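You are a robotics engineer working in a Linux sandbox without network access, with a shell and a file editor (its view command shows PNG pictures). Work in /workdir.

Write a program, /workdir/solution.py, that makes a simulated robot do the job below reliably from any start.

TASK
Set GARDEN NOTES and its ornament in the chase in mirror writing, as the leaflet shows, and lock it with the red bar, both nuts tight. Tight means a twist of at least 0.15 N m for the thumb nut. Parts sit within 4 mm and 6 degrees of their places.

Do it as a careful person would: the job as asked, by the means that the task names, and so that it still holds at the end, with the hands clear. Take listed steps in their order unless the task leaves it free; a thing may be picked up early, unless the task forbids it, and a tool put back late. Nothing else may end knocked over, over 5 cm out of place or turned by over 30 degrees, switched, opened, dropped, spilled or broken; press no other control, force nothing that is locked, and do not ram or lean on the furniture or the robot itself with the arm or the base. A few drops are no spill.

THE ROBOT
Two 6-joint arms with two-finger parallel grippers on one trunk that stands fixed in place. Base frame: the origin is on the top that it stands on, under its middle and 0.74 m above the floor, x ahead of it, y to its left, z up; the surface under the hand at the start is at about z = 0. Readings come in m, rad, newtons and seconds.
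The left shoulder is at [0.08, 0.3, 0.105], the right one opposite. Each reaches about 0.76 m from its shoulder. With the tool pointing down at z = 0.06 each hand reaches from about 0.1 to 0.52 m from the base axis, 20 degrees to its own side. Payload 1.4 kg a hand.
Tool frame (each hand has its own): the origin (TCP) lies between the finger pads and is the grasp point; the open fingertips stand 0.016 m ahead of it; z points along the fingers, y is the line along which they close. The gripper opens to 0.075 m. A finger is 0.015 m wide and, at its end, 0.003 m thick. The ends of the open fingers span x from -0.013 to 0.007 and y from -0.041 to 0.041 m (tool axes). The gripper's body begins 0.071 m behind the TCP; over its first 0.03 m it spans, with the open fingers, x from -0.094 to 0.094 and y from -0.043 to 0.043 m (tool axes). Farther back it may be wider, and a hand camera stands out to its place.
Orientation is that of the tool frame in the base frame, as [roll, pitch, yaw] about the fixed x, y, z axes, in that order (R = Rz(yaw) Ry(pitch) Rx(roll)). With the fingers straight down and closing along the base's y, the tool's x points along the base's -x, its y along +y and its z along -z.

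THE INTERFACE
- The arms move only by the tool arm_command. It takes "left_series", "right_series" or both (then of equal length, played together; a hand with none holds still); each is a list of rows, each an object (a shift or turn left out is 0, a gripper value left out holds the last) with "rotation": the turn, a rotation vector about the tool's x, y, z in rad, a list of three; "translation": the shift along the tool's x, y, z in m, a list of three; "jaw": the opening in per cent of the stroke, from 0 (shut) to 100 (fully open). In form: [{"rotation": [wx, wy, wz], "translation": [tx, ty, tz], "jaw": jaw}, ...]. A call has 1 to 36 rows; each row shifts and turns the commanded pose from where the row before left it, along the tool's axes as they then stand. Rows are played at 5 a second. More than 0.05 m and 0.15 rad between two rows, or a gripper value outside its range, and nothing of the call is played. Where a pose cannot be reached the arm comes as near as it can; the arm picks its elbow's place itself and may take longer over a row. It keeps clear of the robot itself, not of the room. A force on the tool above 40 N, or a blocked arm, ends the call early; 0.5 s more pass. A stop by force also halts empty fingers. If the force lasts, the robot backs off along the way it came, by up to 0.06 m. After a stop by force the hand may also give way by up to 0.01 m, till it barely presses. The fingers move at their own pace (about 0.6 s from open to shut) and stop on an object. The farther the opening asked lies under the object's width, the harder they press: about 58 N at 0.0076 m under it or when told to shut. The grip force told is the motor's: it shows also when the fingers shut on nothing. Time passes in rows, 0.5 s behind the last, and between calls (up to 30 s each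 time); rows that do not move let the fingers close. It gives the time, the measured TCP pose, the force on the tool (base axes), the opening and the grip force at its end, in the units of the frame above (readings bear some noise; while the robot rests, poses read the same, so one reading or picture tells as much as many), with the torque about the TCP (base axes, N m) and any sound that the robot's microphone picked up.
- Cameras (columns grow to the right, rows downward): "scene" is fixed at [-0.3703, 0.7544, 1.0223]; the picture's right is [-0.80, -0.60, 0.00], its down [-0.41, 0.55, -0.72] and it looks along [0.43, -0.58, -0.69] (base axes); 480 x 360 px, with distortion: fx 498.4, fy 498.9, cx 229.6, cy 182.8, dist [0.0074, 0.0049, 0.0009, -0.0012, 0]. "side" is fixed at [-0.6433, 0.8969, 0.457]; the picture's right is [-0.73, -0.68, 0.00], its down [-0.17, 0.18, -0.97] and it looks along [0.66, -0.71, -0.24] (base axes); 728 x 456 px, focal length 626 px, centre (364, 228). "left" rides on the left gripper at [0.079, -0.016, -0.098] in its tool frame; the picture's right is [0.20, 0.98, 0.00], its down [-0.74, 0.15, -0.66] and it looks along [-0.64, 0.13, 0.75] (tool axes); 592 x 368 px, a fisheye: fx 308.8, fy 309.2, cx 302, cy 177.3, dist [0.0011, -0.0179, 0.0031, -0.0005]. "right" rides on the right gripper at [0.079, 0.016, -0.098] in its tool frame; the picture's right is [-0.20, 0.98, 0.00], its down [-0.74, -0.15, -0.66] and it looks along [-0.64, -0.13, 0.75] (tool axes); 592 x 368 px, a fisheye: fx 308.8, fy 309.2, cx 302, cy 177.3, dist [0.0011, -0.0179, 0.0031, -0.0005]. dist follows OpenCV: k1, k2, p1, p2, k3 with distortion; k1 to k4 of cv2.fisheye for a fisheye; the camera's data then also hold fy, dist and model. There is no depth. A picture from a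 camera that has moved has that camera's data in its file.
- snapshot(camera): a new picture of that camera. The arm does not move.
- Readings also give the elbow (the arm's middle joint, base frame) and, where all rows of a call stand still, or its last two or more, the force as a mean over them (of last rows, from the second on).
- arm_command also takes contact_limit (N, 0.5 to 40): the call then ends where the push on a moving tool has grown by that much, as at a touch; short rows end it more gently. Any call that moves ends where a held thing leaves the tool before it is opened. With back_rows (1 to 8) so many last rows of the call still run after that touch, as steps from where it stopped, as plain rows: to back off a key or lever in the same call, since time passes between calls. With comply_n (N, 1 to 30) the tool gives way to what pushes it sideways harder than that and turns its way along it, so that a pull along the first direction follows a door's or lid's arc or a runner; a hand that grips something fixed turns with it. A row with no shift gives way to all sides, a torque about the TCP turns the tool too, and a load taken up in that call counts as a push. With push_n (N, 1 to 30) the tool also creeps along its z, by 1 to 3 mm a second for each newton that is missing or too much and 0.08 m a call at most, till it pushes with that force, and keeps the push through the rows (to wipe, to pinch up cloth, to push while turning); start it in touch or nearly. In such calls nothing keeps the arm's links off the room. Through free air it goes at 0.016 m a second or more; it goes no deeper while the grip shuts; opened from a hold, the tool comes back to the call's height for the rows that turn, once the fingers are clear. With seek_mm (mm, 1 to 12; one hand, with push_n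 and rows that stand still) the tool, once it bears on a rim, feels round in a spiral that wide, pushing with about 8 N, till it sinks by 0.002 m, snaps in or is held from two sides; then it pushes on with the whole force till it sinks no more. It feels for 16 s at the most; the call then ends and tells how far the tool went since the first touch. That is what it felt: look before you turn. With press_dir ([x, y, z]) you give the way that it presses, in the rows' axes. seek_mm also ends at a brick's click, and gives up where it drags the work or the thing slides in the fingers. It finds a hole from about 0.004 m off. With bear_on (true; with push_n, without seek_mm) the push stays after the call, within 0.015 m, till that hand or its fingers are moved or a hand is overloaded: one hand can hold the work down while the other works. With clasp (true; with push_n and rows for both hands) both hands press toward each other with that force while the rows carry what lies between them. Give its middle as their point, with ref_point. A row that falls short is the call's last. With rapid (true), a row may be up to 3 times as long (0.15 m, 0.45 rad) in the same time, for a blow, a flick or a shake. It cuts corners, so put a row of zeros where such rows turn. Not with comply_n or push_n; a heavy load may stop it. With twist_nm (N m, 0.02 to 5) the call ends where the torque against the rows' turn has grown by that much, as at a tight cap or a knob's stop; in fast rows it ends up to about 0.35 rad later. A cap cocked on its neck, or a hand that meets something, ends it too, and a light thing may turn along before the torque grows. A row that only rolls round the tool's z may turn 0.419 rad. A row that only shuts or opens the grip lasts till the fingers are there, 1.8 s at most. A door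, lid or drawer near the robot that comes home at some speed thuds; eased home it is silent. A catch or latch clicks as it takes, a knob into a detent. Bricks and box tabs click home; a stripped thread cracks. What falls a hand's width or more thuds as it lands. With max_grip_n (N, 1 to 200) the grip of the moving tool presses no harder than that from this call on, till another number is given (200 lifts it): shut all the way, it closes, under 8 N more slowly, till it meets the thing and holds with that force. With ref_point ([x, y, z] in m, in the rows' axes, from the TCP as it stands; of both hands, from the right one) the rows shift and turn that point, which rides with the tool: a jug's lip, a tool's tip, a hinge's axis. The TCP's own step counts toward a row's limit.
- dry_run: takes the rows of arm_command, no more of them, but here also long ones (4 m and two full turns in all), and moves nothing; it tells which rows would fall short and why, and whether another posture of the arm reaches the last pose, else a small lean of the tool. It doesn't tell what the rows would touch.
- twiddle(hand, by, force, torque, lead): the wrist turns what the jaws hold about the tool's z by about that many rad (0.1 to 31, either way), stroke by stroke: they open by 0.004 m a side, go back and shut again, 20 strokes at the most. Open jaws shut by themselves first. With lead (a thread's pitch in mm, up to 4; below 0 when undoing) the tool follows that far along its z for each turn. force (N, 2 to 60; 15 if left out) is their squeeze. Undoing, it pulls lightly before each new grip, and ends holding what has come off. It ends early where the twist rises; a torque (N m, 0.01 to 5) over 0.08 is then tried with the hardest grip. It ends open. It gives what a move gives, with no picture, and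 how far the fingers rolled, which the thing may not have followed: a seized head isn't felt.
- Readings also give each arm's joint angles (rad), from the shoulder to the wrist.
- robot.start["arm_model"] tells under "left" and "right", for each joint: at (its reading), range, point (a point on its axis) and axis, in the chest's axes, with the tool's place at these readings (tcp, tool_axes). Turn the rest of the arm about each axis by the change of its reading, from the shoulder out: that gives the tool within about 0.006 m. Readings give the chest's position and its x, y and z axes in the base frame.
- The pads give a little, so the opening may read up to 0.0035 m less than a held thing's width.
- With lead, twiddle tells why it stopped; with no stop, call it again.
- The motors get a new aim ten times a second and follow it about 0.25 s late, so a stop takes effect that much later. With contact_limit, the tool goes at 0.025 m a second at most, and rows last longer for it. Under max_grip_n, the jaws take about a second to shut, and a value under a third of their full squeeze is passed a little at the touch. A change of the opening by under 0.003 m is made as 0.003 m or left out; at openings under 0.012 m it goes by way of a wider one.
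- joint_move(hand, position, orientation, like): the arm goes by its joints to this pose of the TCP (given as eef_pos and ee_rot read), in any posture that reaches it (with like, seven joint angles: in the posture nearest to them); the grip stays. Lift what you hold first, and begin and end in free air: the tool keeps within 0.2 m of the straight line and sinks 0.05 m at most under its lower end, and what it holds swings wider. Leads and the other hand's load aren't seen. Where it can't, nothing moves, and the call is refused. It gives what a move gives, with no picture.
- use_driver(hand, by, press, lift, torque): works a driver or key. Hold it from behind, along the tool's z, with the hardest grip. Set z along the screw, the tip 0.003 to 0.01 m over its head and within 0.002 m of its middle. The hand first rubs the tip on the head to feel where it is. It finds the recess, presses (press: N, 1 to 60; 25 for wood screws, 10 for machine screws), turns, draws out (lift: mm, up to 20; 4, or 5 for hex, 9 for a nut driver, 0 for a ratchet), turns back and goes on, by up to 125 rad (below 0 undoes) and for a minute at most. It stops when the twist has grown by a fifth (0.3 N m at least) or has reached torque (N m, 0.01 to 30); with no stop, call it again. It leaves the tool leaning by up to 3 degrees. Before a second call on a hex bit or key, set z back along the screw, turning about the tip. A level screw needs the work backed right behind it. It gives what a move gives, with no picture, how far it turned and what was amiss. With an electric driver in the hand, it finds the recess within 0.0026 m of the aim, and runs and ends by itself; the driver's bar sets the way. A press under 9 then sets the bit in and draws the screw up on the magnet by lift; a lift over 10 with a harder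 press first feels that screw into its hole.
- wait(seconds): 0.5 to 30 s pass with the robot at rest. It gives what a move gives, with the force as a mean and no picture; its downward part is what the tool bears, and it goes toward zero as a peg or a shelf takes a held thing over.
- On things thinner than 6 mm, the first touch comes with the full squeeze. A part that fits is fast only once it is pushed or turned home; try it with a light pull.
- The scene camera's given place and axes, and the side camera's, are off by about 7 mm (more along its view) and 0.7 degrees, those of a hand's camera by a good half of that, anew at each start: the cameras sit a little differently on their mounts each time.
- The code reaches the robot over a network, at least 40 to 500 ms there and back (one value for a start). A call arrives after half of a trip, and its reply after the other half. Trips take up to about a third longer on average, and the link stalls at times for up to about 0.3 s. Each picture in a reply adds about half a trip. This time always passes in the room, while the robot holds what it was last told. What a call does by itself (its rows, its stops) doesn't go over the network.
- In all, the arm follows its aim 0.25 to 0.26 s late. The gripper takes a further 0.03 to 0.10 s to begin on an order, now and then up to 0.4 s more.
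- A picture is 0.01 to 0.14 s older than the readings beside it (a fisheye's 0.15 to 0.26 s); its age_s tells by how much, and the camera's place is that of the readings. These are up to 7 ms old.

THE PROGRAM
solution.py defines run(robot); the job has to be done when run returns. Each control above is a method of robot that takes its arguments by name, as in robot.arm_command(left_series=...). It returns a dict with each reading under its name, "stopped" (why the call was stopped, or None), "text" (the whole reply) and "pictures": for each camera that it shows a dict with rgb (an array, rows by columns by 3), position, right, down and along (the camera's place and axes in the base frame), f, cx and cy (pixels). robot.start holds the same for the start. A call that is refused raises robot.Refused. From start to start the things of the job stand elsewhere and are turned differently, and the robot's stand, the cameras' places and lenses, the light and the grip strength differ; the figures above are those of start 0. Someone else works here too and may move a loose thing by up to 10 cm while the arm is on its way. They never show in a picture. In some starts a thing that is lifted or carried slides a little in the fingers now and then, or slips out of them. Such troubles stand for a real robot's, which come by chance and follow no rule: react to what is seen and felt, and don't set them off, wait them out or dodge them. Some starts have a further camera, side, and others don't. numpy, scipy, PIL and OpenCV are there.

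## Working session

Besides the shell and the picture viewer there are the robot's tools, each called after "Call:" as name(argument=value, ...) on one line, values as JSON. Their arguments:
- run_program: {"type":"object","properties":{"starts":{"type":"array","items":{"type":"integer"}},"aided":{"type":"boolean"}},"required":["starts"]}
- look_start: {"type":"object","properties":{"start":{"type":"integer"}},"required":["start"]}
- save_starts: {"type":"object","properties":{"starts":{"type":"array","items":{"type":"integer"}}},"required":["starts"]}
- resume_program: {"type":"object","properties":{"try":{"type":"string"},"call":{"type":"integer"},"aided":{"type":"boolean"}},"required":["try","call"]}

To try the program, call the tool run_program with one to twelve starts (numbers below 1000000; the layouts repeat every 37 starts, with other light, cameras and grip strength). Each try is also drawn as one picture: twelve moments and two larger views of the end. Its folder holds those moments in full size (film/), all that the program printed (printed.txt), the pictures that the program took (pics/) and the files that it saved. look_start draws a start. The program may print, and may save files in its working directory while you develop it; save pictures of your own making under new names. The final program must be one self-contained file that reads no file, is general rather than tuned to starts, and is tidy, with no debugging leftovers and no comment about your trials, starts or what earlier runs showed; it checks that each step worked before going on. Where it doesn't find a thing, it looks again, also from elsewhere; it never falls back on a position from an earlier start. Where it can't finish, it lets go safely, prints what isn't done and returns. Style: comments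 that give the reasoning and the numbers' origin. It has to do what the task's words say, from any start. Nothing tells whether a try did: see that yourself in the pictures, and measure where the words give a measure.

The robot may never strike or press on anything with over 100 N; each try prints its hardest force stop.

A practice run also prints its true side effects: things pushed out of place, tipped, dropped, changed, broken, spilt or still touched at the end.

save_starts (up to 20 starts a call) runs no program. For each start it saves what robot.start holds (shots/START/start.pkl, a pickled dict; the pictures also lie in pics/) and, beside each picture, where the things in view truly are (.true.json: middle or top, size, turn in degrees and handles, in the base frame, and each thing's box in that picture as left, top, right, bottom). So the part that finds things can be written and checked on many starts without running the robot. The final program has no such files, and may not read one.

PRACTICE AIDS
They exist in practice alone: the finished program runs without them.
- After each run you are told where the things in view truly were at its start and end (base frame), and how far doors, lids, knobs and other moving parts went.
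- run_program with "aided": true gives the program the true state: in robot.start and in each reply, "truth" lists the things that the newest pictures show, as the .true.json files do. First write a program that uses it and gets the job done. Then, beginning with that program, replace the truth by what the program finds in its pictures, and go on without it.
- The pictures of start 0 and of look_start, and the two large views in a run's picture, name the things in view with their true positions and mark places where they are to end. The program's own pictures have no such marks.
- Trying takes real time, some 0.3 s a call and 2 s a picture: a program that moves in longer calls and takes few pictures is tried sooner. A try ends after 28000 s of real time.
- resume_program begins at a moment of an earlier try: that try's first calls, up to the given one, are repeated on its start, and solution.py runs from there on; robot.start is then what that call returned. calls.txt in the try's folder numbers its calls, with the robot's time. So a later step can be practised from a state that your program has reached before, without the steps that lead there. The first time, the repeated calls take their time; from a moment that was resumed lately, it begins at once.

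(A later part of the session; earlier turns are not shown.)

```bash
cd /workdir; cat src/i_look.py
```

```text
# ---------------------------------------------------------------- looking

# The table within the arms' reach, as a map with a cell for each centimetre.
CELL, CORNER = 0.01, np.array([-0.1, -0.9])
GRID = np.stack([*np.meshgrid(CORNER[X] + CELL * np.arange(90), CORNER[Y] + CELL * np.arange(180)), np.zeros((180, 90))], -1)

# The table before the arms, and the strip in which the wall on the right is sought, with a cell for each 3 mm across.
AHEAD = GRID[50:130, 15:60]
STRIP = np.stack(np.broadcast_arrays(np.arange(0.05, 0.5, 0.01)[:, None], np.arange(-0.37, -0.95, -0.003), 0), -1)


def disc(radius):
    return cv2.getStructuringElement(cv2.MORPH_ELLIPSE, (2 * round(radius / CELL) + 1,) * 2)


def well_within(shown, cell=CELL):
    """Where the middle of a small part, and of a long one, may lie for a picture to show enough of it."""
    return np.array([cv2.erode(np.uint8(shown), disc(radius * CELL / cell)) for radius in (0.02, 0.06)]) > 0


def on_map(image, points, outside=0):
    return View.pick(image, (points[..., :2] - CORNER) / CELL, outside)


class Scene(World):
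    """The tracked world, and how pictures add parts to it and take them out."""

    def __init__(self, robot):
        super().__init__([Arm(name, robot) for name in ("right", "left")])
        self.arms[0].other, self.arms[1].other = self.arms[::-1]
        self.robot, self.views, self.fixed, self.wall_rays, self.astray = robot, {}, [], [], set()
        # Where parts have lain, where the table is seen to be bare (above 0) or not, and what is worth a look
        # for a small part and for a long one.
        self.used, self.bare = np.zeros(GRID.shape[:2], np.uint8), np.zeros(GRID.shape[:2], np.float32)
        self.interest = np.zeros((2, *GRID.shape[:2]))

    def of_kind(self, kind):
        return [thing for thing in self.things if thing.kind == kind]

    def loose(self):
        return [t for t in self.things if t.kind != "chase" and t not in self.fixed and t.parent not in self.arms]

    def mind(self, place, radius, weight):
        self.interest = np.maximum(self.interest, weight * (length(GRID[..., :2] - place[:2]) < radius))

    def lose(self, thing):
        """It is not where it was; it can have been moved by 10 cm. Gone astray from a hand or in the chase, it may
        lie among others or on top of them."""
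        if thing.sure:
            self.mind(thing.pose[:3, 3], 0.13, 3)
            self.bare[length(GRID - thing.pose[:3, 3]) < 0.13] = 0
            if thing.parent:
                self.astray.add(upright(thing.kind))
        self.remove(thing)

    def snapshot(self, arm):
        return View(self.robot.snapshot(camera=arm.name)["pictures"][arm.name])

    def look(self, arm, search=(), reaches=(6, 4, 2)):
        """Take a picture and track; search it for these kinds, and for any that are not where they were."""
        view = self.views[arm] = self.snapshot(arm)
        self.age_slack(arm)
        view.hide_robot(arm, self.arms)
        view.camera, view.ink_blur = arm.pose @ arm.mount, INK_BLUR - arm.errors[arm.BLUR]
        if view.camera[Z, 3] > 0.22 or not arm.casts:
            arm.casts += view.cast_over(AHEAD)
        view.rgb /= np.median(arm.casts or [np.ones(3)], 0).astype(np.float32)
        self.seek_wall(arm, view)
        view.paint_over(self.wall() + 0.015)
        self.absorb(arm, view, sight(view, search), reaches)
        gone = [t for t in self.loose() if t.shown > 0.6 * t.outline and t.support < (0.33 if t.sure else 0.55)
                and view.shows(t.pose[None, None, :3, 3], view.camera)[1].all()]
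        for thing in gone:
            self.lose(thing)
        if sought := {thing.kind for thing in gone} | self.astray.intersection(search):
            self.seek(arm, view, sought)
        for thing in self.fixed:
            thing.doubted |= thing.kind in WIDTH and thing.shown > 0.5 * thing.outline and thing.support < 0.45
        for thing in self.loose():
            if upright(thing.kind) in WIDTH and thing.confirmed:
                self.vote_on(thing, view)
        self.chart(arm, view)
        return view

    def seek(self, arm, view, kinds):
        """Search a picture once more, for what is lost among the known parts."""
        known = [thing for thing in self.things if thing.kind in WIDTH and thing.confirmed and thing is not arm.held]
        self.absorb(arm, view, sight(view, kinds, known), (6, 4, 2))

    def seek_tumbled(self, arm, view, kinds):
        """Search a picture for blocks of these kinds that have gone astray and not landed upright."""
        if boxes := [box for box in TUMBLED if upright(box) in self.astray.intersection(kinds)]:
            known = [thing for thing in self.things if thing.confirmed]
            self.absorb(arm, view, sight_tumbled(view, boxes, known), (6, 4, 2))

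    def vote_on(self, thing, view):
        """From afar D, G and O look much alike, and so do most faces either way round: the bows of the S differ by
        only 1.2 mm. A tumbled block shows its face to one side only. So all pictures vote on what a block is and
        which way round it lies, near ones more."""
        doubt = bareness if thing.kind in TUMBLED else raggedness
        kinds = ROUNDED if thing.kind in ROUNDED else [thing.kind]
        doubts = np.array([[doubt(view, kind, thing.pose @ turn(Z, angle % PERIOD[kind])) for angle in (0, np.pi)]
                           for kind in kinds])
        if np.isfinite(doubts).all():
            thing.doubts = thing.doubts + doubts / length((thing.pose - view.camera)[:3, 3]) ** 2
            # Another kind must lead by 6: a far picture errs by up to 5, and a near one gives about 20.
            best, turned = divmod(np.argmin(thing.doubts + [[6 * (kind != thing.kind)] for kind in kinds]), 2)
            thing.kind = kinds[best]
            if turned:
                thing.doubts = thing.doubts[:, ::-1]
                self.turn_round(thing)

    def seek_wall(self, arm, view):
        """The wall is bluer than the table by about 0.15. Keep the rays to its foot, where the hue steps up for good."""
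        pixels, good = view.shows(STRIP, view.camera)
        hues = np.where(good, -woodiness(*cv2.split(View.pick(cv2.blur(view.rgb, (3, 3)), pixels))), np.nan)
        means = np.lib.stride_tricks.sliding_window_view(hues, 5, 1).mean(2)
        before, behind, far = means[:, :-12], means[:, 5:-7], means[:, 12:]
        steps = np.where((np.abs(before) < 0.08) & (np.minimum(behind, far) - before > 0.07), behind - before, 0)
        rows = np.flatnonzero(steps.max(1) > 0)
        if len(rows) >= 8:
            columns = steps.argmax(1)[rows] + 4
            rays = view.rays((pixels[rows, columns] + pixels[rows, columns + 1]) / 2)
            self.wall_rays = self.wall_rays[-11:] + [(arm, arm.joints, rays)]

    def rightmost(self):
        """The least y of the parts, and of the room that the right arm has at its start."""
        return min([apply(thing.pose, footprint(thing.kind))[:, Y].min() for thing in self.things if thing.sure] + [-0.41])

    def wall_feet(self):
        """The y of points on the wall's foot. Its rays are laid on the table anew, as the arms' errors get better known."""
        feet, limit = [], self.rightmost() + 0.015
        for arm, joints, rays in self.wall_rays:
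            camera = arm.tool_at(joints) @ arm.mount
            rays = rays @ camera[:3, :3].T
            feet += [y for y in camera[Y, 3] - camera[Z, 3] * rays[:, Y] / rays[:, Z] if y < limit]
        return feet if len(feet) >= 15 else []

    def wall(self):
        """The wall's y. Till it is seen, it may stand right behind the parts or the bare table."""
        return np.median(self.wall_feet() or min([self.rightmost() - 0.01, *GRID[(self.bare > 0).sum(1) > 12, 0, Y] + 0.04]))

    def chart(self, arm, view):
        """Enter in the maps what the picture shows."""
        pixels, good = view.shows(GRID, view.camera)
        self.interest[well_within(good)] *= 0.3
        covered = np.zeros(good.shape, np.uint8)
        covered[good] = cast(self.things, self.poses_in(arm), view.rays(pixels[good]))[2] >= 0
        good &= cv2.dilate(covered, disc(CELL)) == 0
        r, g, b = cv2.split(View.pick(cv2.blur(view.rgb, (3, 3)), pixels))
        plain = (np.abs(r - b) < 0.11 * (r + b)) & (np.abs(r - g) < 0.05 * (r + g))
        self.bare = np.clip(self.bare + np.float32(good * (2 * plain - 1)), -2, 2)
        for thing in self.things:
            if thing.sure and thing.parent is None:
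                corners = (apply(thing.pose, footprint(thing.kind))[:, :2] - CORNER) / CELL
                cv2.fillConvexPoly(self.used, np.int32(np.rint(corners)), 1)

    def pair_up(self, arm, view, sighted):
        """Which known thing is each sighted part? All pairs must agree on how far the arm errs.

        Where several agree on more than the filter thinks possible, the filter is wrong about the arm."""
        poses, sensitivity, pairs = self.poses_in(arm), arm.sensitivity(), []
        for kind, pose, _ in sighted:
            pixel = view.project(apply(inverse(view.camera) @ pose, crown(kind)))
            for thing in self.of_kind(kind):
                index = self.things.index(thing)
                points = np.tile(apply(poses[index], crown(kind)), (2, 1))
                rows = self.rows(arm, sensitivity, poses, points, view.slopes(points, np.eye(2)), np.full(2, index))
                near = length(pixel - view.project(points[0])) < 12 + 3 * np.sqrt(np.trace(rows @ self.covariance @ rows.T))
                off = (on_plane(view, pixel, thing) - thing.pose[:3, 3])[:2]
                if length(off) < 0.1 and abs(wrap(yaw_of(thing.pose) - yaw_of(pose), min(PERIOD[kind], np.pi))) < 15 * DEG:
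                    pairs.append((thing, pixel, off, near))
        groups = [([pair for pair in pairs if length(pair[2] - off) < 0.022], length(off)) for _, _, off, _ in pairs]
        group = max(groups, key=lambda group: len(group[0]) - group[1], default=[[]])[0]
        expected = [pair for pair in group if pair[3]]
        if len(group) > 2 * len(expected) + 1:
            self.loosen(arm, arm.SPREAD)
            expected = group
        return [(thing, crown(thing.kind), pixel) for thing, pixel, _, _ in expected]

    def absorb(self, arm, view, sighted, reaches):
        """Update from a picture, and take in the sighted parts that are new."""
        first = view.camera
        self.update(arm, view, reaches, self.pair_up(arm, view, sighted))
        new = []
        for kind, pose, share in sorted(sighted, key=lambda entry: entry[0] != "chase"):
            pose = view.camera @ inverse(first) @ pose
            pixel = view.project(apply(inverse(view.camera) @ pose, crown(kind)))
            thing = Thing(kind, turn(Z, yaw_of(pose)))
            thing.local[:2, 3] = on_plane(view, pixel, thing)[:2]
            if share > 0.58 and self.admit(thing, pixel, share, view, pose):
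                new.append((thing, crown(kind), pixel))
        if new:
            self.update(arm, view, reaches, new)
        for thing, _, _ in new:
            if not thing.confirmed:
                self.remove(thing)

    def admit(self, thing, pixel, share, view, fitted):
        """Add a sighted part, unless a known one at its place fits the picture as well."""
        if thing.kind == "chase" and self.of_kind("chase"):
            return False
        rivals = [t for t in self.things if "chase" not in (t.kind, thing.kind)
                  and length((on_plane(view, pixel, t) - t.pose[:3, 3])[:2]) < 0.016]
        for rival in rivals:
            if rival not in self.loose() or rival.confirmed and try_out(view, rival.kind, rival.pose)[0] > share - 0.05:
                return False
        for rival in rivals:
            self.remove(rival)
        for chase in self.of_kind("chase"):
            # What lies within the chase's outline lies on its floor.
            raised_thing = Thing(thing.kind, shift(z=FLOOR * MM))
            local = inverse(chase.pose) @ shift(*on_plane(view, pixel, raised_thing)[:2]) @ turn(Z, yaw_of(thing.pose))
            if np.all(np.abs(local[:2, 3]) < np.array([SIDE, CHASE_Y]) * MM):
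                thing.parent, thing.local = chase, shift(*local[:2, 3], FLOOR * MM) @ turn(Z, yaw_of(local))
        for content in self.things if thing.kind == "chase" else ():
            if content.parent and content.parent not in self.arms:
                content.parent = thing
        self.add(thing, lying(0.03, 0.1))
        if thing.kind in self.astray:
            # A nut's outline hardly tells its tilt.
            tilt = 0 if thing.kind == "nut" else 0.06
            thing.local = thing.local @ inverse(thing.pose) @ (fitted if tilt else level(fitted, fitted[Z, 3]))
            self.loosen(thing, [0, 0, 0.01, tilt, tilt, 0])
        return True


def on_plane(view, pixel, thing):
    """Where a pixel's ray meets the level of the thing's top."""
    eye, ray = view.camera[:3, 3], view.camera[:3, :3] @ view.rays(pixel)
    return eye + ray * (apply(thing.pose, crown(thing.kind))[Z] - eye[Z]) / ray[Z]
```

```bash
cd /workdir; cat src/f_world.py; grep -n "doubts\|votes\|ROUNDED" src/*.py dev/*.py
```

```text
# ---------------------------------------------------------------- tracking

def lying(place, angle):
    """The uncertainty of a part that lies flat."""
    return np.array([place, place, 0.0002, 0.003, 0.003, angle])


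def sliding(place, angle):
    """The uncertainty that a push along the table adds."""
    return np.array([place, place, 0, 0, 0, angle])


class Thing:
    """A part, with its pose in the frame of what carries it: the table (None), the chase or a hand."""

    def __init__(self, kind, local, parent=None):
        self.kind, self.local, self.parent = kind, local, parent
        self.shown, self.support, self.best, self.doubts = 0, 0.0, 0.0, 0.0
        self.seen_from, self.doubted = [], False

    @property
    def outline(self):
        return sum(len(prism.outline) for prism in SHAPES[self.kind] if prism.material != WOOD)

    @property
    def pose(self):
        return self.local if self.parent is None else self.parent.pose @ self.local

    def nudge(self, step):
        self.local = self.local @ pose_of(step)

    @property
    def confirmed(self):
        """Did the last picture show enough of its outline, and where the model has it? A letter can half fit one
        stroke off, so more is asked of what is in doubt."""
        return self.shown >= 12 and self.support > (0.5 if self.sure and not self.doubted else 0.68)

    @property
    def sure(self):
        """Seen from two places 4 cm apart, and once clearly. True parts mostly show 0.8 to 0.95 of their outline,
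        chance likenesses in the leaflet or in other things up to 0.74."""
        return bool(self.best > 0.78 and length(np.ptp(self.seen_from, axis=0)) > 0.04)


def carry_over(pose):
    """Turns a small step of a frame into the step of another frame that is fixed to it at this pose."""
    back = pose[:3, :3].T
    return np.block([[back, back @ np.cross(pose[:3, 3], np.eye(3))], [np.zeros((3, 3)), back]])


def cast(things, poses, rays):
    """For rays from the camera, with the things' poses in its frame: reach, material and index of what is met."""
    reach, material, owner = np.full(len(rays), np.inf), np.full(len(rays), TABLE), np.full(len(rays), -1)
    for index, (thing, pose) in enumerate(zip(things, poses)):
        eye, local = inverse(pose)[:3, 3], rays @ pose[:3, :3] + 1e-12
        size = length(SHAPES[thing.kind][0].high) + 0.003
        k = np.flatnonzero(eye @ eye - (local @ eye) ** 2 < size ** 2)
        for prism in SHAPES[thing.kind] if len(k) else ():
            met = prism.hit(eye, local[k])
            nearer = met < reach[k]
            reach[k[nearer]], material[k[nearer]], owner[k[nearer]] = met[nearer], prism.material, index
    return reach, material, owner


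class Edges:
    """The points of the things' outlines that a picture should show, and what it shows there."""

    def __init__(self, view, things, poses, reach):
        rows = []
        for index, (thing, pose) in enumerate(zip(things, poses)):
            for prism in SHAPES[thing.kind]:
                points, tangents, quarters = prism.silhouette(inverse(pose)[:3, 3])
                labels = np.tile((index, prism.material), (len(points), 1))
                rows.append(np.c_[apply(pose, points), tangents @ pose[:3, :3].T, labels, quarters])
        rows = np.vstack(rows)
        pixels, normals = view.edge_pixels(rows[:, :3], rows[:, 3:6])
        k = np.flatnonzero(View.pick(view.hidden, pixels[:, None] + [[-3], [3]] * normals[:, None], 1).max(1) == 0)
        probes = np.vstack([pixels[k] + d * normals[k] for d in (-1.5, 1.5)])
        depth, material, met = (a.reshape(2, -1) for a in cast(things, poses, view.rays(probes)))
        owner, inside, quarter = rows[k, 6:].astype(int).T
        contrasts = CONTRAST[inside, material[1]]
        clear = (met[0] == owner) & (material[0] == inside) & contrasts.any(1) & (depth.min(0) > length(rows[k, :3]) - 0.015)
        k = k[clear]
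        self.points, self.pixels, self.normals = rows[k, :3], pixels[k], normals[k]
        self.owner, self.quarter, self.inky = owner[clear], quarter[clear], inside[clear] == INK
        self.offsets = self.steepness = np.zeros(0)
        if len(k):
            self.offsets, self.steepness = view.find_edges(self.pixels, self.normals, contrasts[clear], reach)
        self.offsets = self.offsets + view.ink_blur * self.inky
        self.weights = edge_weights(self.offsets, self.steepness, reach)
        self.slopes = view.slopes(self.points, self.normals)

    def support(self, index):
        """How well a thing's outline is found, from 0 to 1: in all, and on each of its sides that shows.

        An edge may be 1.2 pixels off, or 0.6 mm where that is more."""
        own = self.owner == index
        allowed = np.maximum(1.2, 0.0006 * length(self.slopes[own]))
        fit = np.exp(-(self.offsets[own] / allowed) ** 2) * np.clip(self.steepness[own] / 0.06, 0, 1)
        sides = {q: fit[self.quarter[own] == q].mean() for q in range(4) if np.sum(self.quarter[own] == q) >= 4}
        return (fit.mean() if sides else 0.0), sides


class World:
    """A Kalman filter over both arms' errors and all parts' poses."""

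    def __init__(self, arms):
        self.arms, self.things = list(arms), []
        self.covariance = np.diag(np.concatenate([arm.SPREAD for arm in arms]) ** 2)

    def span(self, node):
        size = len(ArmModel.SPREAD)
        if node in self.arms:
            return np.arange(size) + size * self.arms.index(node)
        return np.arange(6) + size * len(self.arms) + 6 * self.things.index(node)

    def add(self, thing, spread):
        self.things.append(thing)
        self.covariance = np.pad(self.covariance, (0, 6))
        self.loosen(thing, spread)

    def remove(self, thing):
        span = self.span(thing)
        self.covariance = np.delete(np.delete(self.covariance, span, 0), span, 1)
        self.things.remove(thing)

    def loosen(self, thing, spread):
        span = self.span(thing)
        self.covariance[span, span] += np.square(spread)

    def put(self, thing, parent, local, spread):
        """The thing now rides on parent, and only this is known of its pose."""
        self.remove(thing)
        thing.parent, thing.local, thing.shown = parent, local, 0
        self.add(thing, spread)

    def turn_round(self, thing):
        thing.local = thing.local @ turn(Z, np.pi)
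        signs = np.ones(len(self.covariance))
        signs[self.span(thing)] = -1, -1, 1, -1, -1, 1
        self.covariance *= np.outer(signs, signs)

    def age_slack(self, arm):
        """The slack is forgotten over about 0.3 rad of joint travel, and in part by any move."""
        kept = 0.9 * np.exp(-length(arm.joints - arm.seen_at) / 0.3)
        span = self.span(arm)[arm.SLACK]
        arm.errors[arm.SLACK] *= kept
        self.covariance[span] *= kept
        self.covariance[:, span] *= kept
        self.covariance[span, span] += (1 - kept ** 2) * arm.SPREAD[arm.SLACK] ** 2
        arm.seen_at = arm.joints

    def poses_in(self, arm):
        back = inverse(arm.pose @ arm.mount)
        return [back @ thing.pose for thing in self.things]

    def rows(self, arm, sensitivity, poses, points, slopes, owner):
        """How the pixel measures of points on the things change with the filter's state."""
        rows = np.zeros((len(points), len(self.covariance)))
        for index in np.unique(owner):
            k, thing = np.flatnonzero(owner == index), self.things[index]
            local = slopes[k] @ poses[index][:3, :3]
            own = np.c_[local, np.cross(apply(inverse(poses[index]), points[k]), local)]
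            rows[np.ix_(k, self.span(thing))] = own
            if thing.parent in self.things:
                rows[np.ix_(k, self.span(thing.parent))] = own @ carry_over(thing.local)
            if thing.parent is not arm:
                rows[np.ix_(k, self.span(arm))] = -own @ carry_over(arm.mount @ poses[index]) @ sensitivity
        return rows

    def update(self, arm, view, reaches, sightings=()):
        """Fit arm and things to the picture's edges, from coarse to fine. Sightings (thing, point on it, pixel)
        only lead the fit near enough to begin."""
        if not self.things:
            return
        sensitivity, prior = arm.sensitivity(), np.linalg.inv(self.covariance)
        total, blur = np.zeros(len(prior)), self.span(arm)[arm.BLUR]

        def solve(rows, offsets, weights):
            rows = rows * weights[:, None]
            information = prior + rows.T @ rows
            step = np.linalg.solve(information, rows.T @ (offsets * weights) - prior @ total)
            total[:] += step
            for node in self.arms + self.things:
                node.nudge(step[self.span(node)])
            return information

        for tolerance in (30, 10, 4, 2) if sightings else ():
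            poses = self.poses_in(arm)
            owner = np.repeat([self.things.index(thing) for thing, _, _ in sightings], 2)
            points = np.array([apply(poses[i], point) for i, (_, point, _) in zip(owner[::2], sightings)])
            offsets = np.array([pixel for _, _, pixel in sightings]) - view.project(points)
            points = np.repeat(points, 2, 0)
            slopes = view.slopes(points, np.tile(np.eye(2), (len(sightings), 1)))
            solve(self.rows(arm, sensitivity, poses, points, slopes, owner), offsets.ravel(),
                  np.repeat(1 / np.hypot(1, length(offsets) / tolerance), 2))
        information = prior
        for last, reach in zip([False] * len(reaches) + [True], [*reaches, 2]):
            poses, view.ink_blur = self.poses_in(arm), INK_BLUR - arm.errors[arm.BLUR]
            edges = Edges(view, self.things, poses, reach)
            for index, thing in enumerate(self.things if reach == 2 else ()):
                thing.shown, (thing.support, sides) = np.sum(edges.owner == index), edges.support(index)
                ends = [sides[q] for q in (0, 2) if q in sides]
                if ends and thing.kind in ("stick", "bar"):
                    # Misplaced lengthwise, it would still fit along its long sides.
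                    thing.support = min(thing.support, 0.2 + 2 * max(ends))
                if last and not thing.confirmed:
                    edges.weights[edges.owner == index] = 0
            rows = self.rows(arm, sensitivity, poses, edges.points, edges.slopes, edges.owner)
            rows[:, blur] = edges.inky
            information = solve(rows, edges.offsets, edges.weights)
        covariance = np.linalg.inv(information)
        self.covariance = (covariance + covariance.T) / 2
        # Errors of the models are the same along an edge, so no picture may settle a part for good.
        view.camera = arm.pose @ arm.mount
        for thing in self.things:
            if thing.confirmed:
                thing.doubted = False
                self.loosen(thing, sliding(0.0002, 0.0002 / length(SHAPES[thing.kind][0].high)))
                thing.seen_from.append(view.camera[:3, 3])
                thing.best = max(thing.best, thing.support * (thing.shown > 0.3 * thing.outline))


src/c_parts.py:107:LONG, ROUNDED = {"stick", "bar", "chase"}, ["D", "G", "O"]
src/f_world.py:18:        self.shown, self.support, self.best, self.doubts = 0, 0.0, 0.0, 0.0
src/i_look.py:101:        kinds = ROUNDED if thing.kind in ROUNDED else [thing.kind]
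src/i_look.py:102:        doubts = np.array([[doubt(view, kind, thing.pose @ turn(Z, angle % PERIOD[kind])) for angle in (0, np.pi)]
src/i_look.py:104:        if np.isfinite(doubts).all():
src/i_look.py:105:            thing.doubts = thing.doubts + doubts / length((thing.pose - view.camera)[:3, 3]) ** 2
src/i_look.py:107:            best, turned = divmod(np.argmin(thing.doubts + [[6 * (kind != thing.kind)] for kind in kinds]), 2)
src/i_look.py:110:                thing.doubts = thing.doubts[:, ::-1]
dev/moved.py:2:Thing.votes=0
dev/x_tumble.py:25:            t=job.find(kind)[0];note('XFOUND',t.kind,'votes %.1f'%t.votes,'t %.0f'%job.scene.robot.t)
```

```bash
cd /workdir; cat src/l_job.py
```

```text
# ---------------------------------------------------------------- the job

# The leaflet's rows from left to right, with the head wall at the top: GARDEN, and NOTES with the leaf, mirrored.
ROWS = [[*"NEDRAG"], ["leaf", *"SETON"], []]
# The nuts' thread, measured from how they sink as they turn.
PITCH = 0.001
# How far each kind enters beside its place and over it (mm); the gaps leave room for the fingers and for errors.
ENTRY = dict.fromkeys(WIDTH, (5, -5, 2)) | dict(stick=(0, -7, 2), bar=(0, 0, 11), nut=(0, 0, 0))

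Place = namedtuple("Place", "kind pose ends_row")


def layout():
    """The leaflet's steps: each part with its pose in the chase, packed against the head wall and to the left."""
    places, y = [], HEAD
    for row in ROWS:
        places.append(("stick", 0, y - STICK_WIDTH / 2, FLOOR, False))
        x, y = -SIDE, y - STICK_WIDTH
        for kind in row:
            places.append((kind, x + WIDTH[kind] / 2, y - BLOCK_LENGTH / 2, FLOOR, kind == row[-1]))
            x += WIDTH[kind]
        y -= BLOCK_LENGTH
    places.append(("bar", 0, STUD_Y, FLOOR, False))
    places += [("nut", x, STUD_Y, FLOOR + BAR_TOP, False) for x in (-STUD_X, STUD_X)]
    return [Place(kind, shift(x * MM, y * MM, z * MM), last) for kind, x, y, z, last in places]


PLACES = layout()


class Job(Handler):
    """Fills the chase step by step."""

    def at(self, place, x=0.0, y=0.0, z=0.0, lean=0.0):
        """A pose so many mm from a place."""
        return self.chase.pose @ place.pose @ shift(x * MM, y * MM, z * MM) @ turn(Y, lean)

    def holding(self, arm, place, *offset):
        """The tool's pose that has the held part so many mm from its place."""
        return self.at(place, *offset) @ inverse(arm.held.local)

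    def misfit(self, thing, place):
        """How far (mm) the part's corners lie from where they belong, along each axis of the chase."""
        corners = footprint(thing.kind) * (thing.kind != "nut")
        offs = [apply(inverse(self.at(place)) @ thing.pose @ same, corners) - corners for same in symmetries(thing.kind)]
        off = min(offs, key=lambda off: np.abs(off).sum()) / MM
        # A stick's glossy side can pass for the floor, and the floor mirrors the bar. So the one may seem up to 3 mm
        # deeper in than its row lets it go, and the other farther out than its studs do.
        off[:, Y] -= np.clip(off[:, Y].mean(), -3 * (thing.kind == "bar"), 3 * (thing.kind == "stick"))
        return np.abs(off).max(0)

    def stir(self):
        """A push may have moved the chase and anything in it a little."""
        self.scene.loosen(self.chase, sliding(0.0005, 0.003))
        for thing in self.scene.things:
            if thing.parent is self.chase:
                self.scene.loosen(thing, sliding(0.0007, 0.007))

    def check(self, thing, place):
        """The task allows 4 mm; the rest is left for the error of the pictures."""
        if not self.review(thing) or thing.kind != place.kind:
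            raise Trouble(f"the {place.kind} is not seen in its place")
        if self.misfit(thing, place).max() > 3:
            raise Trouble(f"the {thing.kind} lies {self.misfit(thing, place).max():.0f} mm off its place")

    def finals(self, room, place):
        """The ways to hold a part that let a hand set it in, each with its cost."""
        found = []
        grips = [grip for grip in grips_on(place.kind) if grip.quarter % 2 == 0 and not grip.slide]
        for arm, grip in itertools.product(self.scene.arms, grips):
            if place.kind == "nut":
                turns = self.stroke(room, arm, place, grip) if abs(grip.tilt) < 20 * DEG else []
                cost = 12 / np.ptp(turns) + 10 * abs(grip.tilt) if len(turns) > 3 else np.inf
            else:
                cost = room.cost(arm, self.at(place, *ENTRY[place.kind]) @ grip.pose, grip.span + 0.001)
            if cost < np.inf:
                found.append((cost, arm, grip))
        return found

    def fetch(self, place):
        """Get a part for this place into a hand, by way of the table where one grip won't do."""
        for _ in range(7):
            things = self.find(place.kind)
            things = [thing for thing in things if thing.parent is self.chase] or things
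            finals = self.finals(Room(self.scene, things[0] if things[0].parent else None), place)
            moves = [room.next_roll(thing, self.banned) if thing.kind in TUMBLED
                     else room.next_move(thing, finals, self.at(place), self.banned)
                     for thing in things for room in [Room(self.scene, thing)]]
            move = min(moves, key=lambda move: move.cost)
            if move.cost > TOO_RISKY + 3.4 * len(self.banned):
                raise Trouble(f"no hand can bring the {place.kind} to its place")
            self.take(move)
            if move.spot is None:
                return move.arm
            self.put_down(move.arm, move.spot)
            self.banned.clear()
        raise Trouble(f"the {place.kind} does not come to lie as it should")

    def bring(self, place):
        """Fetch a part and carry it over its place. Returns the arm that holds it."""
        arm = self.fetch(place)
        self.carry(arm, self.at(place, *ENTRY[place.kind][:2], CARRY / MM - FLOOR))
        return arm

    def found_at(self, place, within):
        """The part that already lies within so many mm of this place, if any, as when a step is begun anew."""
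        for thing in self.scene.loose():
            if thing.kind == place.kind and thing.parent and np.all(self.misfit(thing, place) < within):
                return thing

    def hover(self, arm, place, *offset, within=0.0012):
        """Hold the part just over what it must clear, and correct that from a picture."""
        for _ in range(4):
            tool = self.holding(arm, place, *offset)
            arm.settle(tool, 0.002)
            self.follow(arm)
            if not any(thing.confirmed for thing in (self.chase, *self.scene.fixed)):
                self.review(self.chase)
                self.survey(["chase"])
                self.carry(arm, raised(self.at(place, *offset), 0.015))
            elif length((tool - self.holding(arm, place, *offset))[:3, 3]) < 2 * within:
                break
        if length((arm.pose - self.holding(arm, place, *offset))[:2, 3]) > within:
            arm.settle(self.holding(arm, place, *offset), within, 6)

    def make_room(self, place):
        """A block can't be slid in between others, so where a row is set anew, its rest goes back to the table first."""
        for thing in sorted(self.scene.loose(), key=lambda thing: -thing.local[X, 3]):
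            if thing.parent and thing.sure and thing.kind in WIDTH and thing.kind != place.kind:
                move = min(Room(self.scene, thing).takes(thing, self.banned).values(), key=lambda move: move.cost)
                self.take(move)
                self.stir()
                self.free_hand(move.arm)
                self.banned.clear()

    def set_block(self, place):
        """Enter clear of the others and slide home. The arm is soft sideways (0.5 N a mm), so aiming 3 mm too far
        packs the row. The last block has 2 mm to spare, so it packs the row from above the wall and then goes down."""
        if thing := self.found_at(place, 3):
            return thing
        self.make_room(place)
        arm = self.bring(place)
        thing, (x, y, z) = arm.held, ENTRY[place.kind]
        self.hover(arm, place, x, y, BLOCK_TOP + 5)
        # Where the block has been taken too deep, the fingertips would rub on the stick.
        deep = max(0, arm.grip.pose[Z, 3] - inverse(thing.local)[Z, 3]) / MM
        z += deep
        if place.ends_row:
            over_wall = WALL_TOP - FLOOR + 4
            arm.lower(self.holding(arm, place, x, y, over_wall))
            arm.shake(self.holding(arm, place, -3, y, over_wall))
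            x = -3
        arm.lower(self.holding(arm, place, x, y, z))
        arm.glide(self.holding(arm, place, x, 1, z), self.holding(arm, place, -3, 2, z), pace=0.003)
        arm.shake(self.holding(arm, place, -3, 2, z))
        arm.glide(self.holding(arm, place, -1, 0.5, deep - 1), pace=0.002)
        self.stir()
        self.release(arm, self.chase)
        return thing

    def set_stick(self, place):
        stick = self.found_at(place, (2.5, 14, 3)) or self.lay_stick(self.bring(place), place)
        if not self.review(stick) or self.misfit(stick, place)[X] > 2.5:
            raise Trouble("the stick does not lie between the walls")
        self.seat(place, (inverse(self.at(place)) @ stick.pose)[Y, 3] / MM)
        self.push_home(stick, place)
        return stick

    def lay_stick(self, arm, place):
        """A stick has 2 mm to spare in length, so one end goes in first and finds its wall, then the other follows."""
        thing, (_, y, z) = arm.held, ENTRY["stick"]
        cost = Room(self.scene).cost
        end = min((1, -1), key=lambda end: cost(arm, self.holding(arm, place, 0, y, 10, end * 5 * DEG), arm.width, False))
        # Leant by 5 degrees its ends lie 7 mm under and over its middle.
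        lean = end * 5 * DEG
        self.hover(arm, place, -4 * end, y, BLOCK_TOP + 10, lean)
        arm.lower(self.holding(arm, place, -4 * end, y, z + 7.5, lean))
        arm.shake(self.holding(arm, place, 4 * end, y, z + 7.5, lean))
        arm.glide(*[self.holding(arm, place, 4 * end, y, z + 7.5 * share, lean * share) for share in np.linspace(1, 0, 6)],
                  pace=0.002)
        arm.glide(self.holding(arm, place, end, y, -0.5), pace=0.002)
        self.stir()
        self.release(arm, self.chase, 0.004)
        return thing

    def fingertips_at(self, place):
        """The best arm and grip for reaching with shut fingers where this place's part would be held."""
        ways = [(cost + abs(grip.tilt) + np.abs(arm.joints_for(self.at(place) @ grip.pose) - arm.joints).max(), arm, grip)
                for cost, arm, grip in self.finals(Room(self.scene, self.found_at(place, 15)), place)]
        if not ways:
            raise Trouble(f"no hand reaches the {place.kind} in the chase")
        return min(ways, key=lambda way: way[0])[1:]

    def push_home(self, stick, place):
        """Push the stick to the head with the shut fingers, which are 4 mm thick where they touch it.

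        The bar will have only 1 mm to spare, so all must be packed."""
        arm, grip = self.fingertips_at(place)
        touch = -STICK_WIDTH / 2 - 4
        for beyond in (6, 9, 12):
            short = (inverse(self.at(place)) @ stick.pose)[Y, 3] / MM
            behind, ahead = (self.at(place, 0, y) @ grip.pose for y in (short + touch - 4, touch + beyond))
            self.travel(arm, raised(behind, 0.03), jaw=0)
            arm.lower(behind)
            arm.glide(ahead, pace=0.003)
            arm.shake(ahead)
            arm.glide(self.at(place, 0, touch - 4) @ grip.pose, pace=0.005)
            arm.rise(CARRY)
            self.stir()
            self.scene.loosen(self.chase, sliding(0.002, 0.01))
            self.scene.put(stick, self.chase, place.pose, lying(0.0015, 0.02))
            self.scene.look(arm, reaches=(10, 6, 4, 2))
            if stick not in self.scene.things or self.misfit(stick, place)[Y] < 1:
                return

    def set_bar(self, place):
        bar = self.found_at(place, (5, 5, 20)) or self.lay_bar(self.bring(place), place)
        arm = self.seat(place)
        self.scene.put(bar, self.chase, place.pose, lying(0.0005, 0.005))
        self.scene.look(arm)
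        return bar

    def lay_bar(self, arm, place):
        """The fingers don't fit between bar and stick, so the bar is let go half way down the studs."""
        thing, studs = arm.held, STUD_TOP - FLOOR
        for _ in range(4):
            self.hover(arm, place, 0, 0, studs + 3, within=0.0007)
            for _ in range(2):
                arm.shake(self.holding(arm, place, 0, 0, studs - 3.5))
            if self.misfit(thing, place)[Z] < studs - 2:
                break
        else:
            raise Trouble("the bar does not go onto the studs")
        arm.lower(self.holding(arm, place, *ENTRY["bar"]))
        self.let_go(arm, self.chase, 0.006)
        return thing

    def seat(self, place, y=0.0):
        """A stick can stay hanging on a wall, and the bar on its studs. The shut fingers feel for that in its middle,
        which lies y mm from the place, and rub it about till it drops. Returns the arm that did so."""
        arm, grip = self.fingertips_at(place)

        def touch(along, across, z):
            return self.at(place, along, y + across, z + crown(place.kind)[Z] / MM - TIP_HEIGHT[place.kind]) @ grip.pose

        self.travel(arm, touch(0, 0, 30), jaw=0)
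        spots = [(0, 0)] + [(0, -6), (12, 0), (-12, 0), (0, 6)] * 2
        for here, there in zip(spots, spots[1:]):
            high = arm.descend(touch(*here, -1)) / MM
            if not high:
                arm.rise(CARRY - 0.01)
                return arm
            arm.glide(touch(*there, high - 4), pace=0.002)
            arm.shake(touch(*there, high - 4))
        raise Trouble(f"the {place.kind} does not lie flat")

    def stroke(self, room, arm, place, grip):
        """The longest run of turns round a stud at which the hand is at ease, clockwise."""
        turns = np.arange(0, -4 * np.pi, -10 * DEG)
        costs = np.tile([room.cost(arm, self.at(place) @ turn(Z, angle) @ grip.pose, grip.span + OPENING, False, 0.02)
                         for angle in turns[:36]], 2)
        runs = [list(run) for easy, run in itertools.groupby(range(72), lambda i: costs[i] < costs.min() + 2) if easy]
        return turns[max(runs, key=len)[:36]] if runs else []

    def set_nut(self, place):
        nut = self.found_at(place, (4, 4, 10))
        if nut:
            arm, grip = self.fingertips_at(place)
        else:
            arm = self.fetch(place)
            nut, grip = arm.held, arm.grip
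        turns = self.stroke(Room(self.scene, nut), arm, place, grip)
        if len(turns) < 3:
            raise Trouble(f"the {arm.name} hand has no room to turn the nut")
        if arm.held:
            self.start_nut(arm, place._replace(pose=place.pose @ turn(Z, turns[0])))
        self.screw(arm, grip, nut, place, turns)
        return nut

    def start_nut(self, arm, stud):
        nut, top = arm.held, STUD_TOP - FLOOR - BAR_TOP
        self.carry(arm, self.at(stud, 0, 0, CARRY / MM - BAR_TOP))
        for _ in range(6):
            self.hover(arm, stud, 0, 0, top + 3, within=0.0007)
            # On the stud it sinks 4.5 mm into its lead-in; on the stud's rim it stays within 1.5 mm of the top.
            arm.shake(self.holding(arm, stud, 0, 0, top - 2.5))
            if self.height(nut, stud) < top - 1.3:
                arm.shake(self.holding(arm, stud, 0, 0, top - 5.5))
            if self.height(nut, stud) > top - 3:
                arm.play(rest=3, push_n=5, seek_mm=3)
            if self.height(nut, stud) < top - 2.3:
                return
        raise Trouble("the nut does not go onto the stud")

    def height(self, thing, place):
        return (inverse(self.at(place)) @ thing.pose)[Z, 3] / MM

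    def screw(self, arm, grip, nut, place, turns):
        """Run the nut down stroke by stroke, till the twist rises with the nut on the bar."""
        scene, wide = self.scene, grip.span + OPENING

        def tool(angle, down=0.0):
            """The nut is round, so its pose counts only as a place."""
            return self.at(place, 0, 0, self.height(nut, place) - down / MM) @ turn(Z, angle) @ hold

        def twist(start, pace, torque):
            """Turn on to the stroke's end, bearing down a little. Returns the turn at which the twist stopped it."""
            angles = np.append(np.arange(start, turns[-1], -pace)[1:], turns[-1])
            tools = [tool(angle, 0.0007 + PITCH * (start - angle) / (2 * np.pi)) for angle in angles]
            if arm.glide(*tools, pace=0.042, rest=1, twist_nm=torque):
                middle = (turns[0] + turns[-1]) / 2
                return middle + wrap(yaw_of(inverse(self.at(place)) @ arm.pose @ inverse(hold)) - middle)

        def grasp(look):
            """The jaws centre the soft arm on the nut, so 2.5 mm are near enough."""
            arm.settle(tool(turns[0]), 0.0025)
            if look:
                scene.look(arm)
                if not nut.confirmed:
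                    raise Trouble("the nut is not seen on its stud")
            if length((arm.pose - tool(turns[0]))[:3, 3] * [1, 1, 1.5]) > 0.003:
                arm.settle(tool(turns[0]), 0.002)
            arm.play(jaw=0, rest=2)
            if not arm.holds(grip):
                arm.play(jaw=wide, rest=2)
                raise Trouble("the jaws missed the nut on its stud")

        hold = inverse(nut.local) if arm.held else grip.pose
        scene.put(nut, self.chase, place.pose @ shift(z=self.height(nut, place) * MM), [0.0005] * 3 + [0.003] * 3)
        if not arm.held:
            self.travel(arm, tool(turns[0], -0.025), jaw=wide)
            scene.look(arm)
            arm.settle(tool(turns[0], -0.015), 0.002)
            arm.lower(tool(turns[0]))
            grasp(True)
        arm.held = None
        for count in range(int(12 * 2 * np.pi / np.ptp(turns)) + 6):
            # Fast strokes stop up to 0.35 rad (0.16 N m) late; the slow try after it proves the twist.
            stop = twist(turns[0], 0.14, 0.2)
            tight = stop is not None and twist(stop, 0.04, 0.27) is not None
            arm.play(jaw=wide, rest=2)
            turned = turns[0] - (turns[-1] if stop is None else stop)
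            nut.local = raised(nut.local, -PITCH * turned / (2 * np.pi))
            scene.loosen(nut, [0, 0, 0.0006, 0, 0, 0])
            scene.loosen(self.chase, sliding(0.0005, 0.01))
            if tight:
                break
            hold = grip.pose
            arm.glide(*[tool(angle, -0.001) for angle in np.linspace(turns[0] - turned, turns[0], int(turned / 0.14) + 2)],
                      pace=0.042)
            grasp(count < 2 or count % 3 == 1)
        else:
            raise Trouble("the nut does not get tight")
        arm.rise(CARRY - 0.01)
        scene.look(arm)

    def audit(self):
        """Till a stick closes it, a row can be disturbed. Its steps count as undone from the first block in doubt."""
        fixed = self.scene.fixed
        for index, thing in reversed(list(enumerate(fixed))):
            if thing.kind not in WIDTH:
                return
            if thing.doubted or self.misfit(thing, PLACES[index]).max() > 5:
                del fixed[index:]

    def fill(self, places):
        """Do the first of these steps."""
        place = places[0]
        # A part that was lost from sight may lie in the way, so all of this kind are sought.
        self.survey([other.kind for other in places if other.kind == place.kind], 12)
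        thing = {"stick": self.set_stick, "bar": self.set_bar, "nut": self.set_nut}.get(place.kind, self.set_block)(place)
        self.check(thing, place)
        self.scene.fixed.append(thing)
        self.banned.clear()

    def undone(self):
        return PLACES[len(self.scene.fixed):]

    def work(self):
        """Take the steps in their order, and try again after a trouble, up to ten times for each step."""
        troubles, upset = Counter(), False
        for _ in range(5 * len(PLACES)):
            try:
                for arm in self.scene.arms if upset else ():
                    self.free_hand(arm)
                self.survey(["chase"], 12)
                self.audit()
                self.fill(self.undone())
                upset = False
            except Trouble as trouble:
                print(f"{self.undone()[0].kind}: {trouble}")
                upset = True
                troubles[len(self.undone())] += 1
            if not self.undone() or troubles[len(self.undone())] >= 10:
                return

    def withdraw(self):
        for step, arm in itertools.product((self.free_hand, self.park), self.scene.arms):
            for _ in range(2):
                try:
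                    step(arm)
                    break
                except Trouble as trouble:
                    print(f"Withdrawing the {arm.name} hand: {trouble}")


def run(robot):
    job = Job(robot)
    try:
        job.prepare()
        job.survey(["chase"] + [place.kind for place in PLACES], 30)
        job.sound_wall()
        job.work()
    except Trouble as trouble:
        print(f"Stopped: {trouble}.")
    job.withdraw()
    undone = ", ".join(place.kind for place in job.undone())
    print(f"Not done: {undone}." if undone else "The forme is set and locked.")
```

```bash
cd /workdir; cat dev/S.py; cat dev/xlib.py dev/reg.py | head -150; ls -la runs/034_start249 runs/034_start253 runs/028_start196 | head -80
```

```text
import glob,os
os.environ.setdefault('OMP_NUM_THREADS','1');os.environ.setdefault('OPENBLAS_NUM_THREADS','1')
for f in sorted(glob.glob('/workdir/src/*.py'))+['/workdir/dev/reg.py']: exec(compile(open(f).read(),f,'exec'))
def sheet(ims,n,f='/tmp/m1.png'):
    ims=list(ims)
    while len(ims)%n: ims.append(ims[0]*0)
    cv2.imwrite(f,np.vstack([np.hstack(ims[r:r+n]) for r in range(0,len(ims),n)])[:,:,::-1])
def overlay(rgb,view,things,poses,k=2,gam=1):
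    im=cv2.resize((255*(rgb/255.)**gam).astype(np.uint8),None,fx=k,fy=k,interpolation=cv2.INTER_CUBIC)
    e=Edges(view,things,poses,2)
    if len(e.pixels):
        for u,a,b in zip(e.pixels,e.offsets,e.steepness): cv2.circle(im,tuple(np.round((u*k+(k-1)/2)*4).astype(int)),3,(0,255,0) if abs(a)<1 and b>.04 else (0,0,255),-1,shift=2)
    return im
def recs(run,ns=None):
    f=open(f'/workdir/runs/{run}/looks.pkl','rb')
    while True:
        try: r=pickle.load(f)
        except (EOFError,pickle.UnpicklingError): return
        if ns is None or r['n'] in ns: r['pic']['rgb']=cv2.imdecode(r['pic']['rgb'],1);r['run']=run;yield r
class PicRobot:
    def __init__(s,r): s.r=r
    def snapshot(s,camera): return dict(pictures={camera:s.r['pic']})
def state(r,key='after'):
    sc=loads(r[key],PicRobot(r));arm=sc.arms[r['h']=='left'];return sc,arm
def replay(r):
    sc,arm=state(r,'before');sc.look(arm,*r['args'][0],**r['args'][1]);return sc,arm
def view_of(r,sc,arm): v=View(r['pic']);v.hide_robot(arm,sc.arms);v.camera=arm.pose@arm.mount;v.ink_blur=INK_BLUR-arm.errors[arm.BLUR];return v
def draw(r,k=1.5,gam=.8,label=True,st=None,dots=True):
    sc,a=st or state(r);v=view_of(r,sc,a);ps=sc.poses_in(a)
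    im=overlay(r['pic']['rgb'],v,sc.things,ps,k,gam) if sc.things and dots else cv2.resize((255*(r['pic']['rgb']/255.)**gam).astype(np.uint8),None,fx=k,fy=k,interpolation=cv2.INTER_CUBIC)
    for t,p in zip(sc.things,ps):
        if label and t.shown: cv2.putText(im,'%s %.2f'%(t.kind,t.support),tuple(int(z) for z in v.project(p[:3,3])*k+[-20,22]),0,.4,(200,0,200),1,cv2.LINE_AA)
    cv2.putText(im,'%s %d %s'%(r['run'],r['n'],r['tag']),(4,14),0,.45,(255,255,0),1,cv2.LINE_AA)
    return im
LOGF=open('log.txt','a',buffering=1);JOB=[None];PLACE=[None]
_print=print;RT=[0,0,0];T0=time.time()
def note(*a): _print(*a,file=LOGF)
def print(*a): note('!!',*a);_print('[%d]'%JOB[0].scene.robot.n,*a)
def where():
    f=sys._getframe(2);n=[]
    while f and f.f_code.co_name!='run':
        if f.f_code.co_name not in('play','glide','g','look','snapshot','<listcomp>','fill','xfill','xlook'): n.append(f.f_code.co_name)
        f=f.f_back
    return '.'.join(n[:3][::-1])
CAP=6000
class Cap(BaseException): pass
_run=run
def run(robot):
    try: _run(robot)
    except Cap: _print('dev cap')
    note('END t %.0f real %.0f'%(JOB[0].scene.robot.t,time.time()-T0))
class Log:
    def __init__(s,robot,n=0): s._r=robot;s.n=n;s.start=robot.start;s.Refused=robot.Refused;s.pic=None;s.truth=None;s.t=0
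    def __getattr__(s,k):
        f=getattr(s._r,k)
        def g(**kw):
            s.n+=1;t0=time.time()
            if t0-T0>CAP: note('CAP');raise Cap()
            try: r=f(**kw)
            except s.Refused as e: note(s.n,where(),k,'REFUSED',e);raise
            RT[k=='snapshot']+=time.time()-t0;RT[2]+=k=='snapshot'
            if k=='snapshot': s.pic=r['pictures'][kw['camera']];s.truth=r.get('truth');return r
            h=kw.get('hand') or('left' if 'left_series' in kw else 'right');s.t=r['time']
            arm=[a for a in JOB[0].scene.arms if a.name==h][0];old=arm.joints,arm.width;arm.read(r)
            lag=(solve_joints(inverse(arm.foot)@arm.aim)-arm.joints)*1e3
            rel=''
            if PLACE[0] and JOB[0].scene.of_kind('chase'):
                p=inverse(JOB[0].at(PLACE[0]))@(arm.held.pose if arm.held else arm.pose)
                if length(p[:2,3])<.04: rel=('H' if arm.held else 'T')+str(step_of(p)*U6 if arm.held else p[:3,3]*1e3)
            note(s.n,'%.0f'%r['time'],h[0],where(),'' if k=='arm_command' else k,rel,'lag',lag.round().astype(int),'F',np.round(r[h+'_contact_force']).astype(int),'M%.2f'%r[h+'_moment'][2],'w%.1f'%(arm.width*1e3),('STOP '+r['stopped'][:110]) if r['stopped'] else '')
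            if 'push_n' in kw or r['stopped'] or 'short' in r['text']: _print(s.n,r['text'][:1500],file=open('texts.txt','a'))
            arm.joints,arm.width=old
            return r
        return g
_look=Scene.look
def xlook(self,arm,*a,**k):
    before=dumps(self);n0=set(self.things);v=_look(self,arm,*a,**k);R=self.robot
    pic=dict(R.pic);pic['rgb']=cv2.imencode('.png',pic['rgb'])[1]
    pickle.dump(dict(n=R.n,h=arm.name,pic=pic,truth=R.truth,before=before,args=(a,k),tag=where(),after=dumps(self)),open('looks.pkl','ab'))
    s=' '.join('%s%s:%d/%.2f'%(t.kind,'*' if t is arm.held else '' if t in n0 else '+',t.shown,t.support) for t in self.things if t is arm.held or t not in n0 or t.shown>=12 and(t.support<.6 or t.kind=='chase'))
    held='held'+str(step_of(arm.held.local@arm.grip.pose)*U6) if arm.held else ''
    note(R.n,'LOOK',arm.name[0],where(),len(self.things),s,held,'LOST '+' '.join(t.kind for t in n0 if t not in self.things) if n0-set(self.things) else '','wall%.0f'%(self.wall()*1e3) if 'glance' in where() else '')
    return v
Scene.look=xlook
_init=Job.__init__
def xinit(self,robot): JOB[0]=self;_init(self,robot if isinstance(robot,Log) else Log(robot))
Job.__init__=xinit
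_fill=Job.fill
SEEN={}
def xfill(self,places):
    place=places[0];R=self.scene.robot;i=len(self.scene.fixed);PLACE[0]=place;k=SEEN[i]=SEEN.get(i,-1)+1
    open('ck%02d%s.pkl'%(i,'_%d'%k if k else ''),'wb').write(dumps((self,R.n),True));note('=====',i,place.kind,'call',R.n,'t %.0f'%R.t,'real %.0f moves %.0f pics %.0f n %d cpu %.0f'%(time.time()-T0,*RT,time.process_time()))
    if i>LAST: raise Cap()
    _fill(self,places);t=self.scene.fixed[-1];note('DONE',i,place.kind,step_of(inverse(self.at(place))@t.pose)*U6,'%d/%.2f'%(t.shown,t.support))
_audit=Job.audit
def audit(self):
    old=list(self.scene.fixed);_audit(self)
    if len(old)>len(self.scene.fixed): t=old[len(self.scene.fixed)];print('AUDIT back to',len(self.scene.fixed),t.kind,t.doubted,self.misfit(t,PLACES[len(self.scene.fixed)]))
Job.audit=audit;Thing.doubted=False
Job.fill=xfill;LAST=99
_take=Job.take
def take(self,m):
    note('TAKE',m.thing.kind,m.arm.name,m.grip.quarter,round(m.grip.tilt/DEG),'s'*bool(m.grip.slide)+'L'*int(m.symmetry[2,2]<.99),'cost %.1f'%m.cost,m.thing.pose[:2,3]*1e3,'' if m.spot is None else 'spot%s'%(m.spot[:2,3]*1e3));_take(self,m)
Job.take=take
_fm=fit_mount
def fit_mount(arm,views): _fm(arm,views);note('mount',arm.name,arm.mount[:3,3]*1e3)
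def resume(robot,run_dir,i):
    """use as run(): continue from checkpoint i of an earlier try"""
    R=Log(robot);job,R.n=loads(open(f'/workdir/runs/{run_dir}/ck{i}.pkl','rb').read(),R);JOB[0]=job
    try: job.work()
    except Cap: _print('dev cap');return
    job.withdraw()

# ======== dev only ========
import pickle,time,sys,types,io,zlib,traceback
np.set_printoptions(precision=1,suppress=True,linewidth=220)
U6=np.r_[[1e3]*3,[57.3]*3]
_m=types.ModuleType('sol');sys.modules['sol']=_m
for _k,_c in list(globals().items()):
    if isinstance(_c,type) and _c.__module__==Thing.__module__ and _k!='Thing': _c.__module__='sol';setattr(_m,_k,_c)
Thing.__module__='sol';_m.Thing=Thing
class Pk(pickle.Pickler):
    def persistent_id(s,o):
        if type(o).__name__=='Log': return 'robot'
        if isinstance(o,dict) and ('pictures' in o or 'truth' in o): return ('d',{k:v for k,v in o.items() if k not in('pictures','truth')})
        if isinstance(o,View) and not s.views: return 'view'
def dumps(o,views=False): f=io.BytesIO();p=Pk(f);p.views=views;p.dump(o);return zlib.compress(f.getvalue(),1)
def loads(b,robot=None):
    u=pickle.Unpickler(io.BytesIO(zlib.decompress(b)));u.persistent_load=lambda i:robot if i=='robot' else None if i=='view' else i[1];return u.load()
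KIND={'type chase':'chase','spacing stick':'stick','leaf block':'leaf','red clamp bar':'bar'}
def kind_of(t): return KIND.get(t['name']) or ('nut' if 'nut' in t['name'] else t['name'][7].upper())
def tpose(t): return shift(*t['centre'][:2],0)@turn(Z,t['yaw']*DEG)
runs/028_start196:
total 7256
drwxr-xr-x   2 agent agent    4096 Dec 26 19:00 .
drwxr-xr-x 126 agent agent    4096 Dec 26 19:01 ..
-rw-r--r--   1 agent agent   13044 Jan  1  1970 calls.txt
-rw-r--r--   1 agent agent 1455680 Jan  1  1970 film.png
-rw-r--r--   1 agent agent    7924 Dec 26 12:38 log.txt
-rw-r--r--   1 agent agent 5809673 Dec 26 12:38 looks.pkl
-rw-r--r--   1 agent agent       8 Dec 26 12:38 printed.txt
-rw-r--r--   1 agent agent  114835 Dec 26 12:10 solution.py
-rw-r--r--   1 agent agent    2723 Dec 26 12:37 texts.txt

runs/034_start249:
total 120292
drwxr-xr-x   2 agent agent     4096 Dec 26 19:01 .
drwxr-xr-x 126 agent agent     4096 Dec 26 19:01 ..
-rw-r--r--   1 agent agent    15127 Jan  1  1970 calls.txt
-rw-r--r--   1 agent agent 40878597 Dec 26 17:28 ck12_2.pkl
-rw-r--r--   1 agent agent 40826784 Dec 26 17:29 ck12_3.pkl
-rw-r--r--   1 agent agent 39873578 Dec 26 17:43 ck17.pkl
-rw-r--r--   1 agent agent  1366047 Jan  1  1970 film.png
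-rw-r--r--   1 agent agent    62707 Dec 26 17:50 log.txt
-rw-r--r--   1 agent agent      158 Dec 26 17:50 printed.txt
-rw-r--r--   1 agent agent   121688 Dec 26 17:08 solution.py
-rw-r--r--   1 agent agent     5483 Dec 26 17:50 texts.txt

runs/034_start253:
total 40916
drwxr-xr-x   2 agent agent     4096 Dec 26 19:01 .
drwxr-xr-x 126 agent agent     4096 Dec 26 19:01 ..
-rw-r--r--   1 agent agent    14357 Jan  1  1970 calls.txt
-rw-r--r--   1 agent agent 40305069 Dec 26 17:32 ck14_1.pkl
-rw-r--r--   1 agent agent  1365183 Jan  1  1970 film.png
-rw-r--r--   1 agent agent    60456 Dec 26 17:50 log.txt
-rw-r--r--   1 agent agent       70 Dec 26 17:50 printed.txt
-rw-r--r--   1 agent agent   121688 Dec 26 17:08 solution.py
-rw-r--r--   1 agent agent     7315 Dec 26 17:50 texts.txt
```

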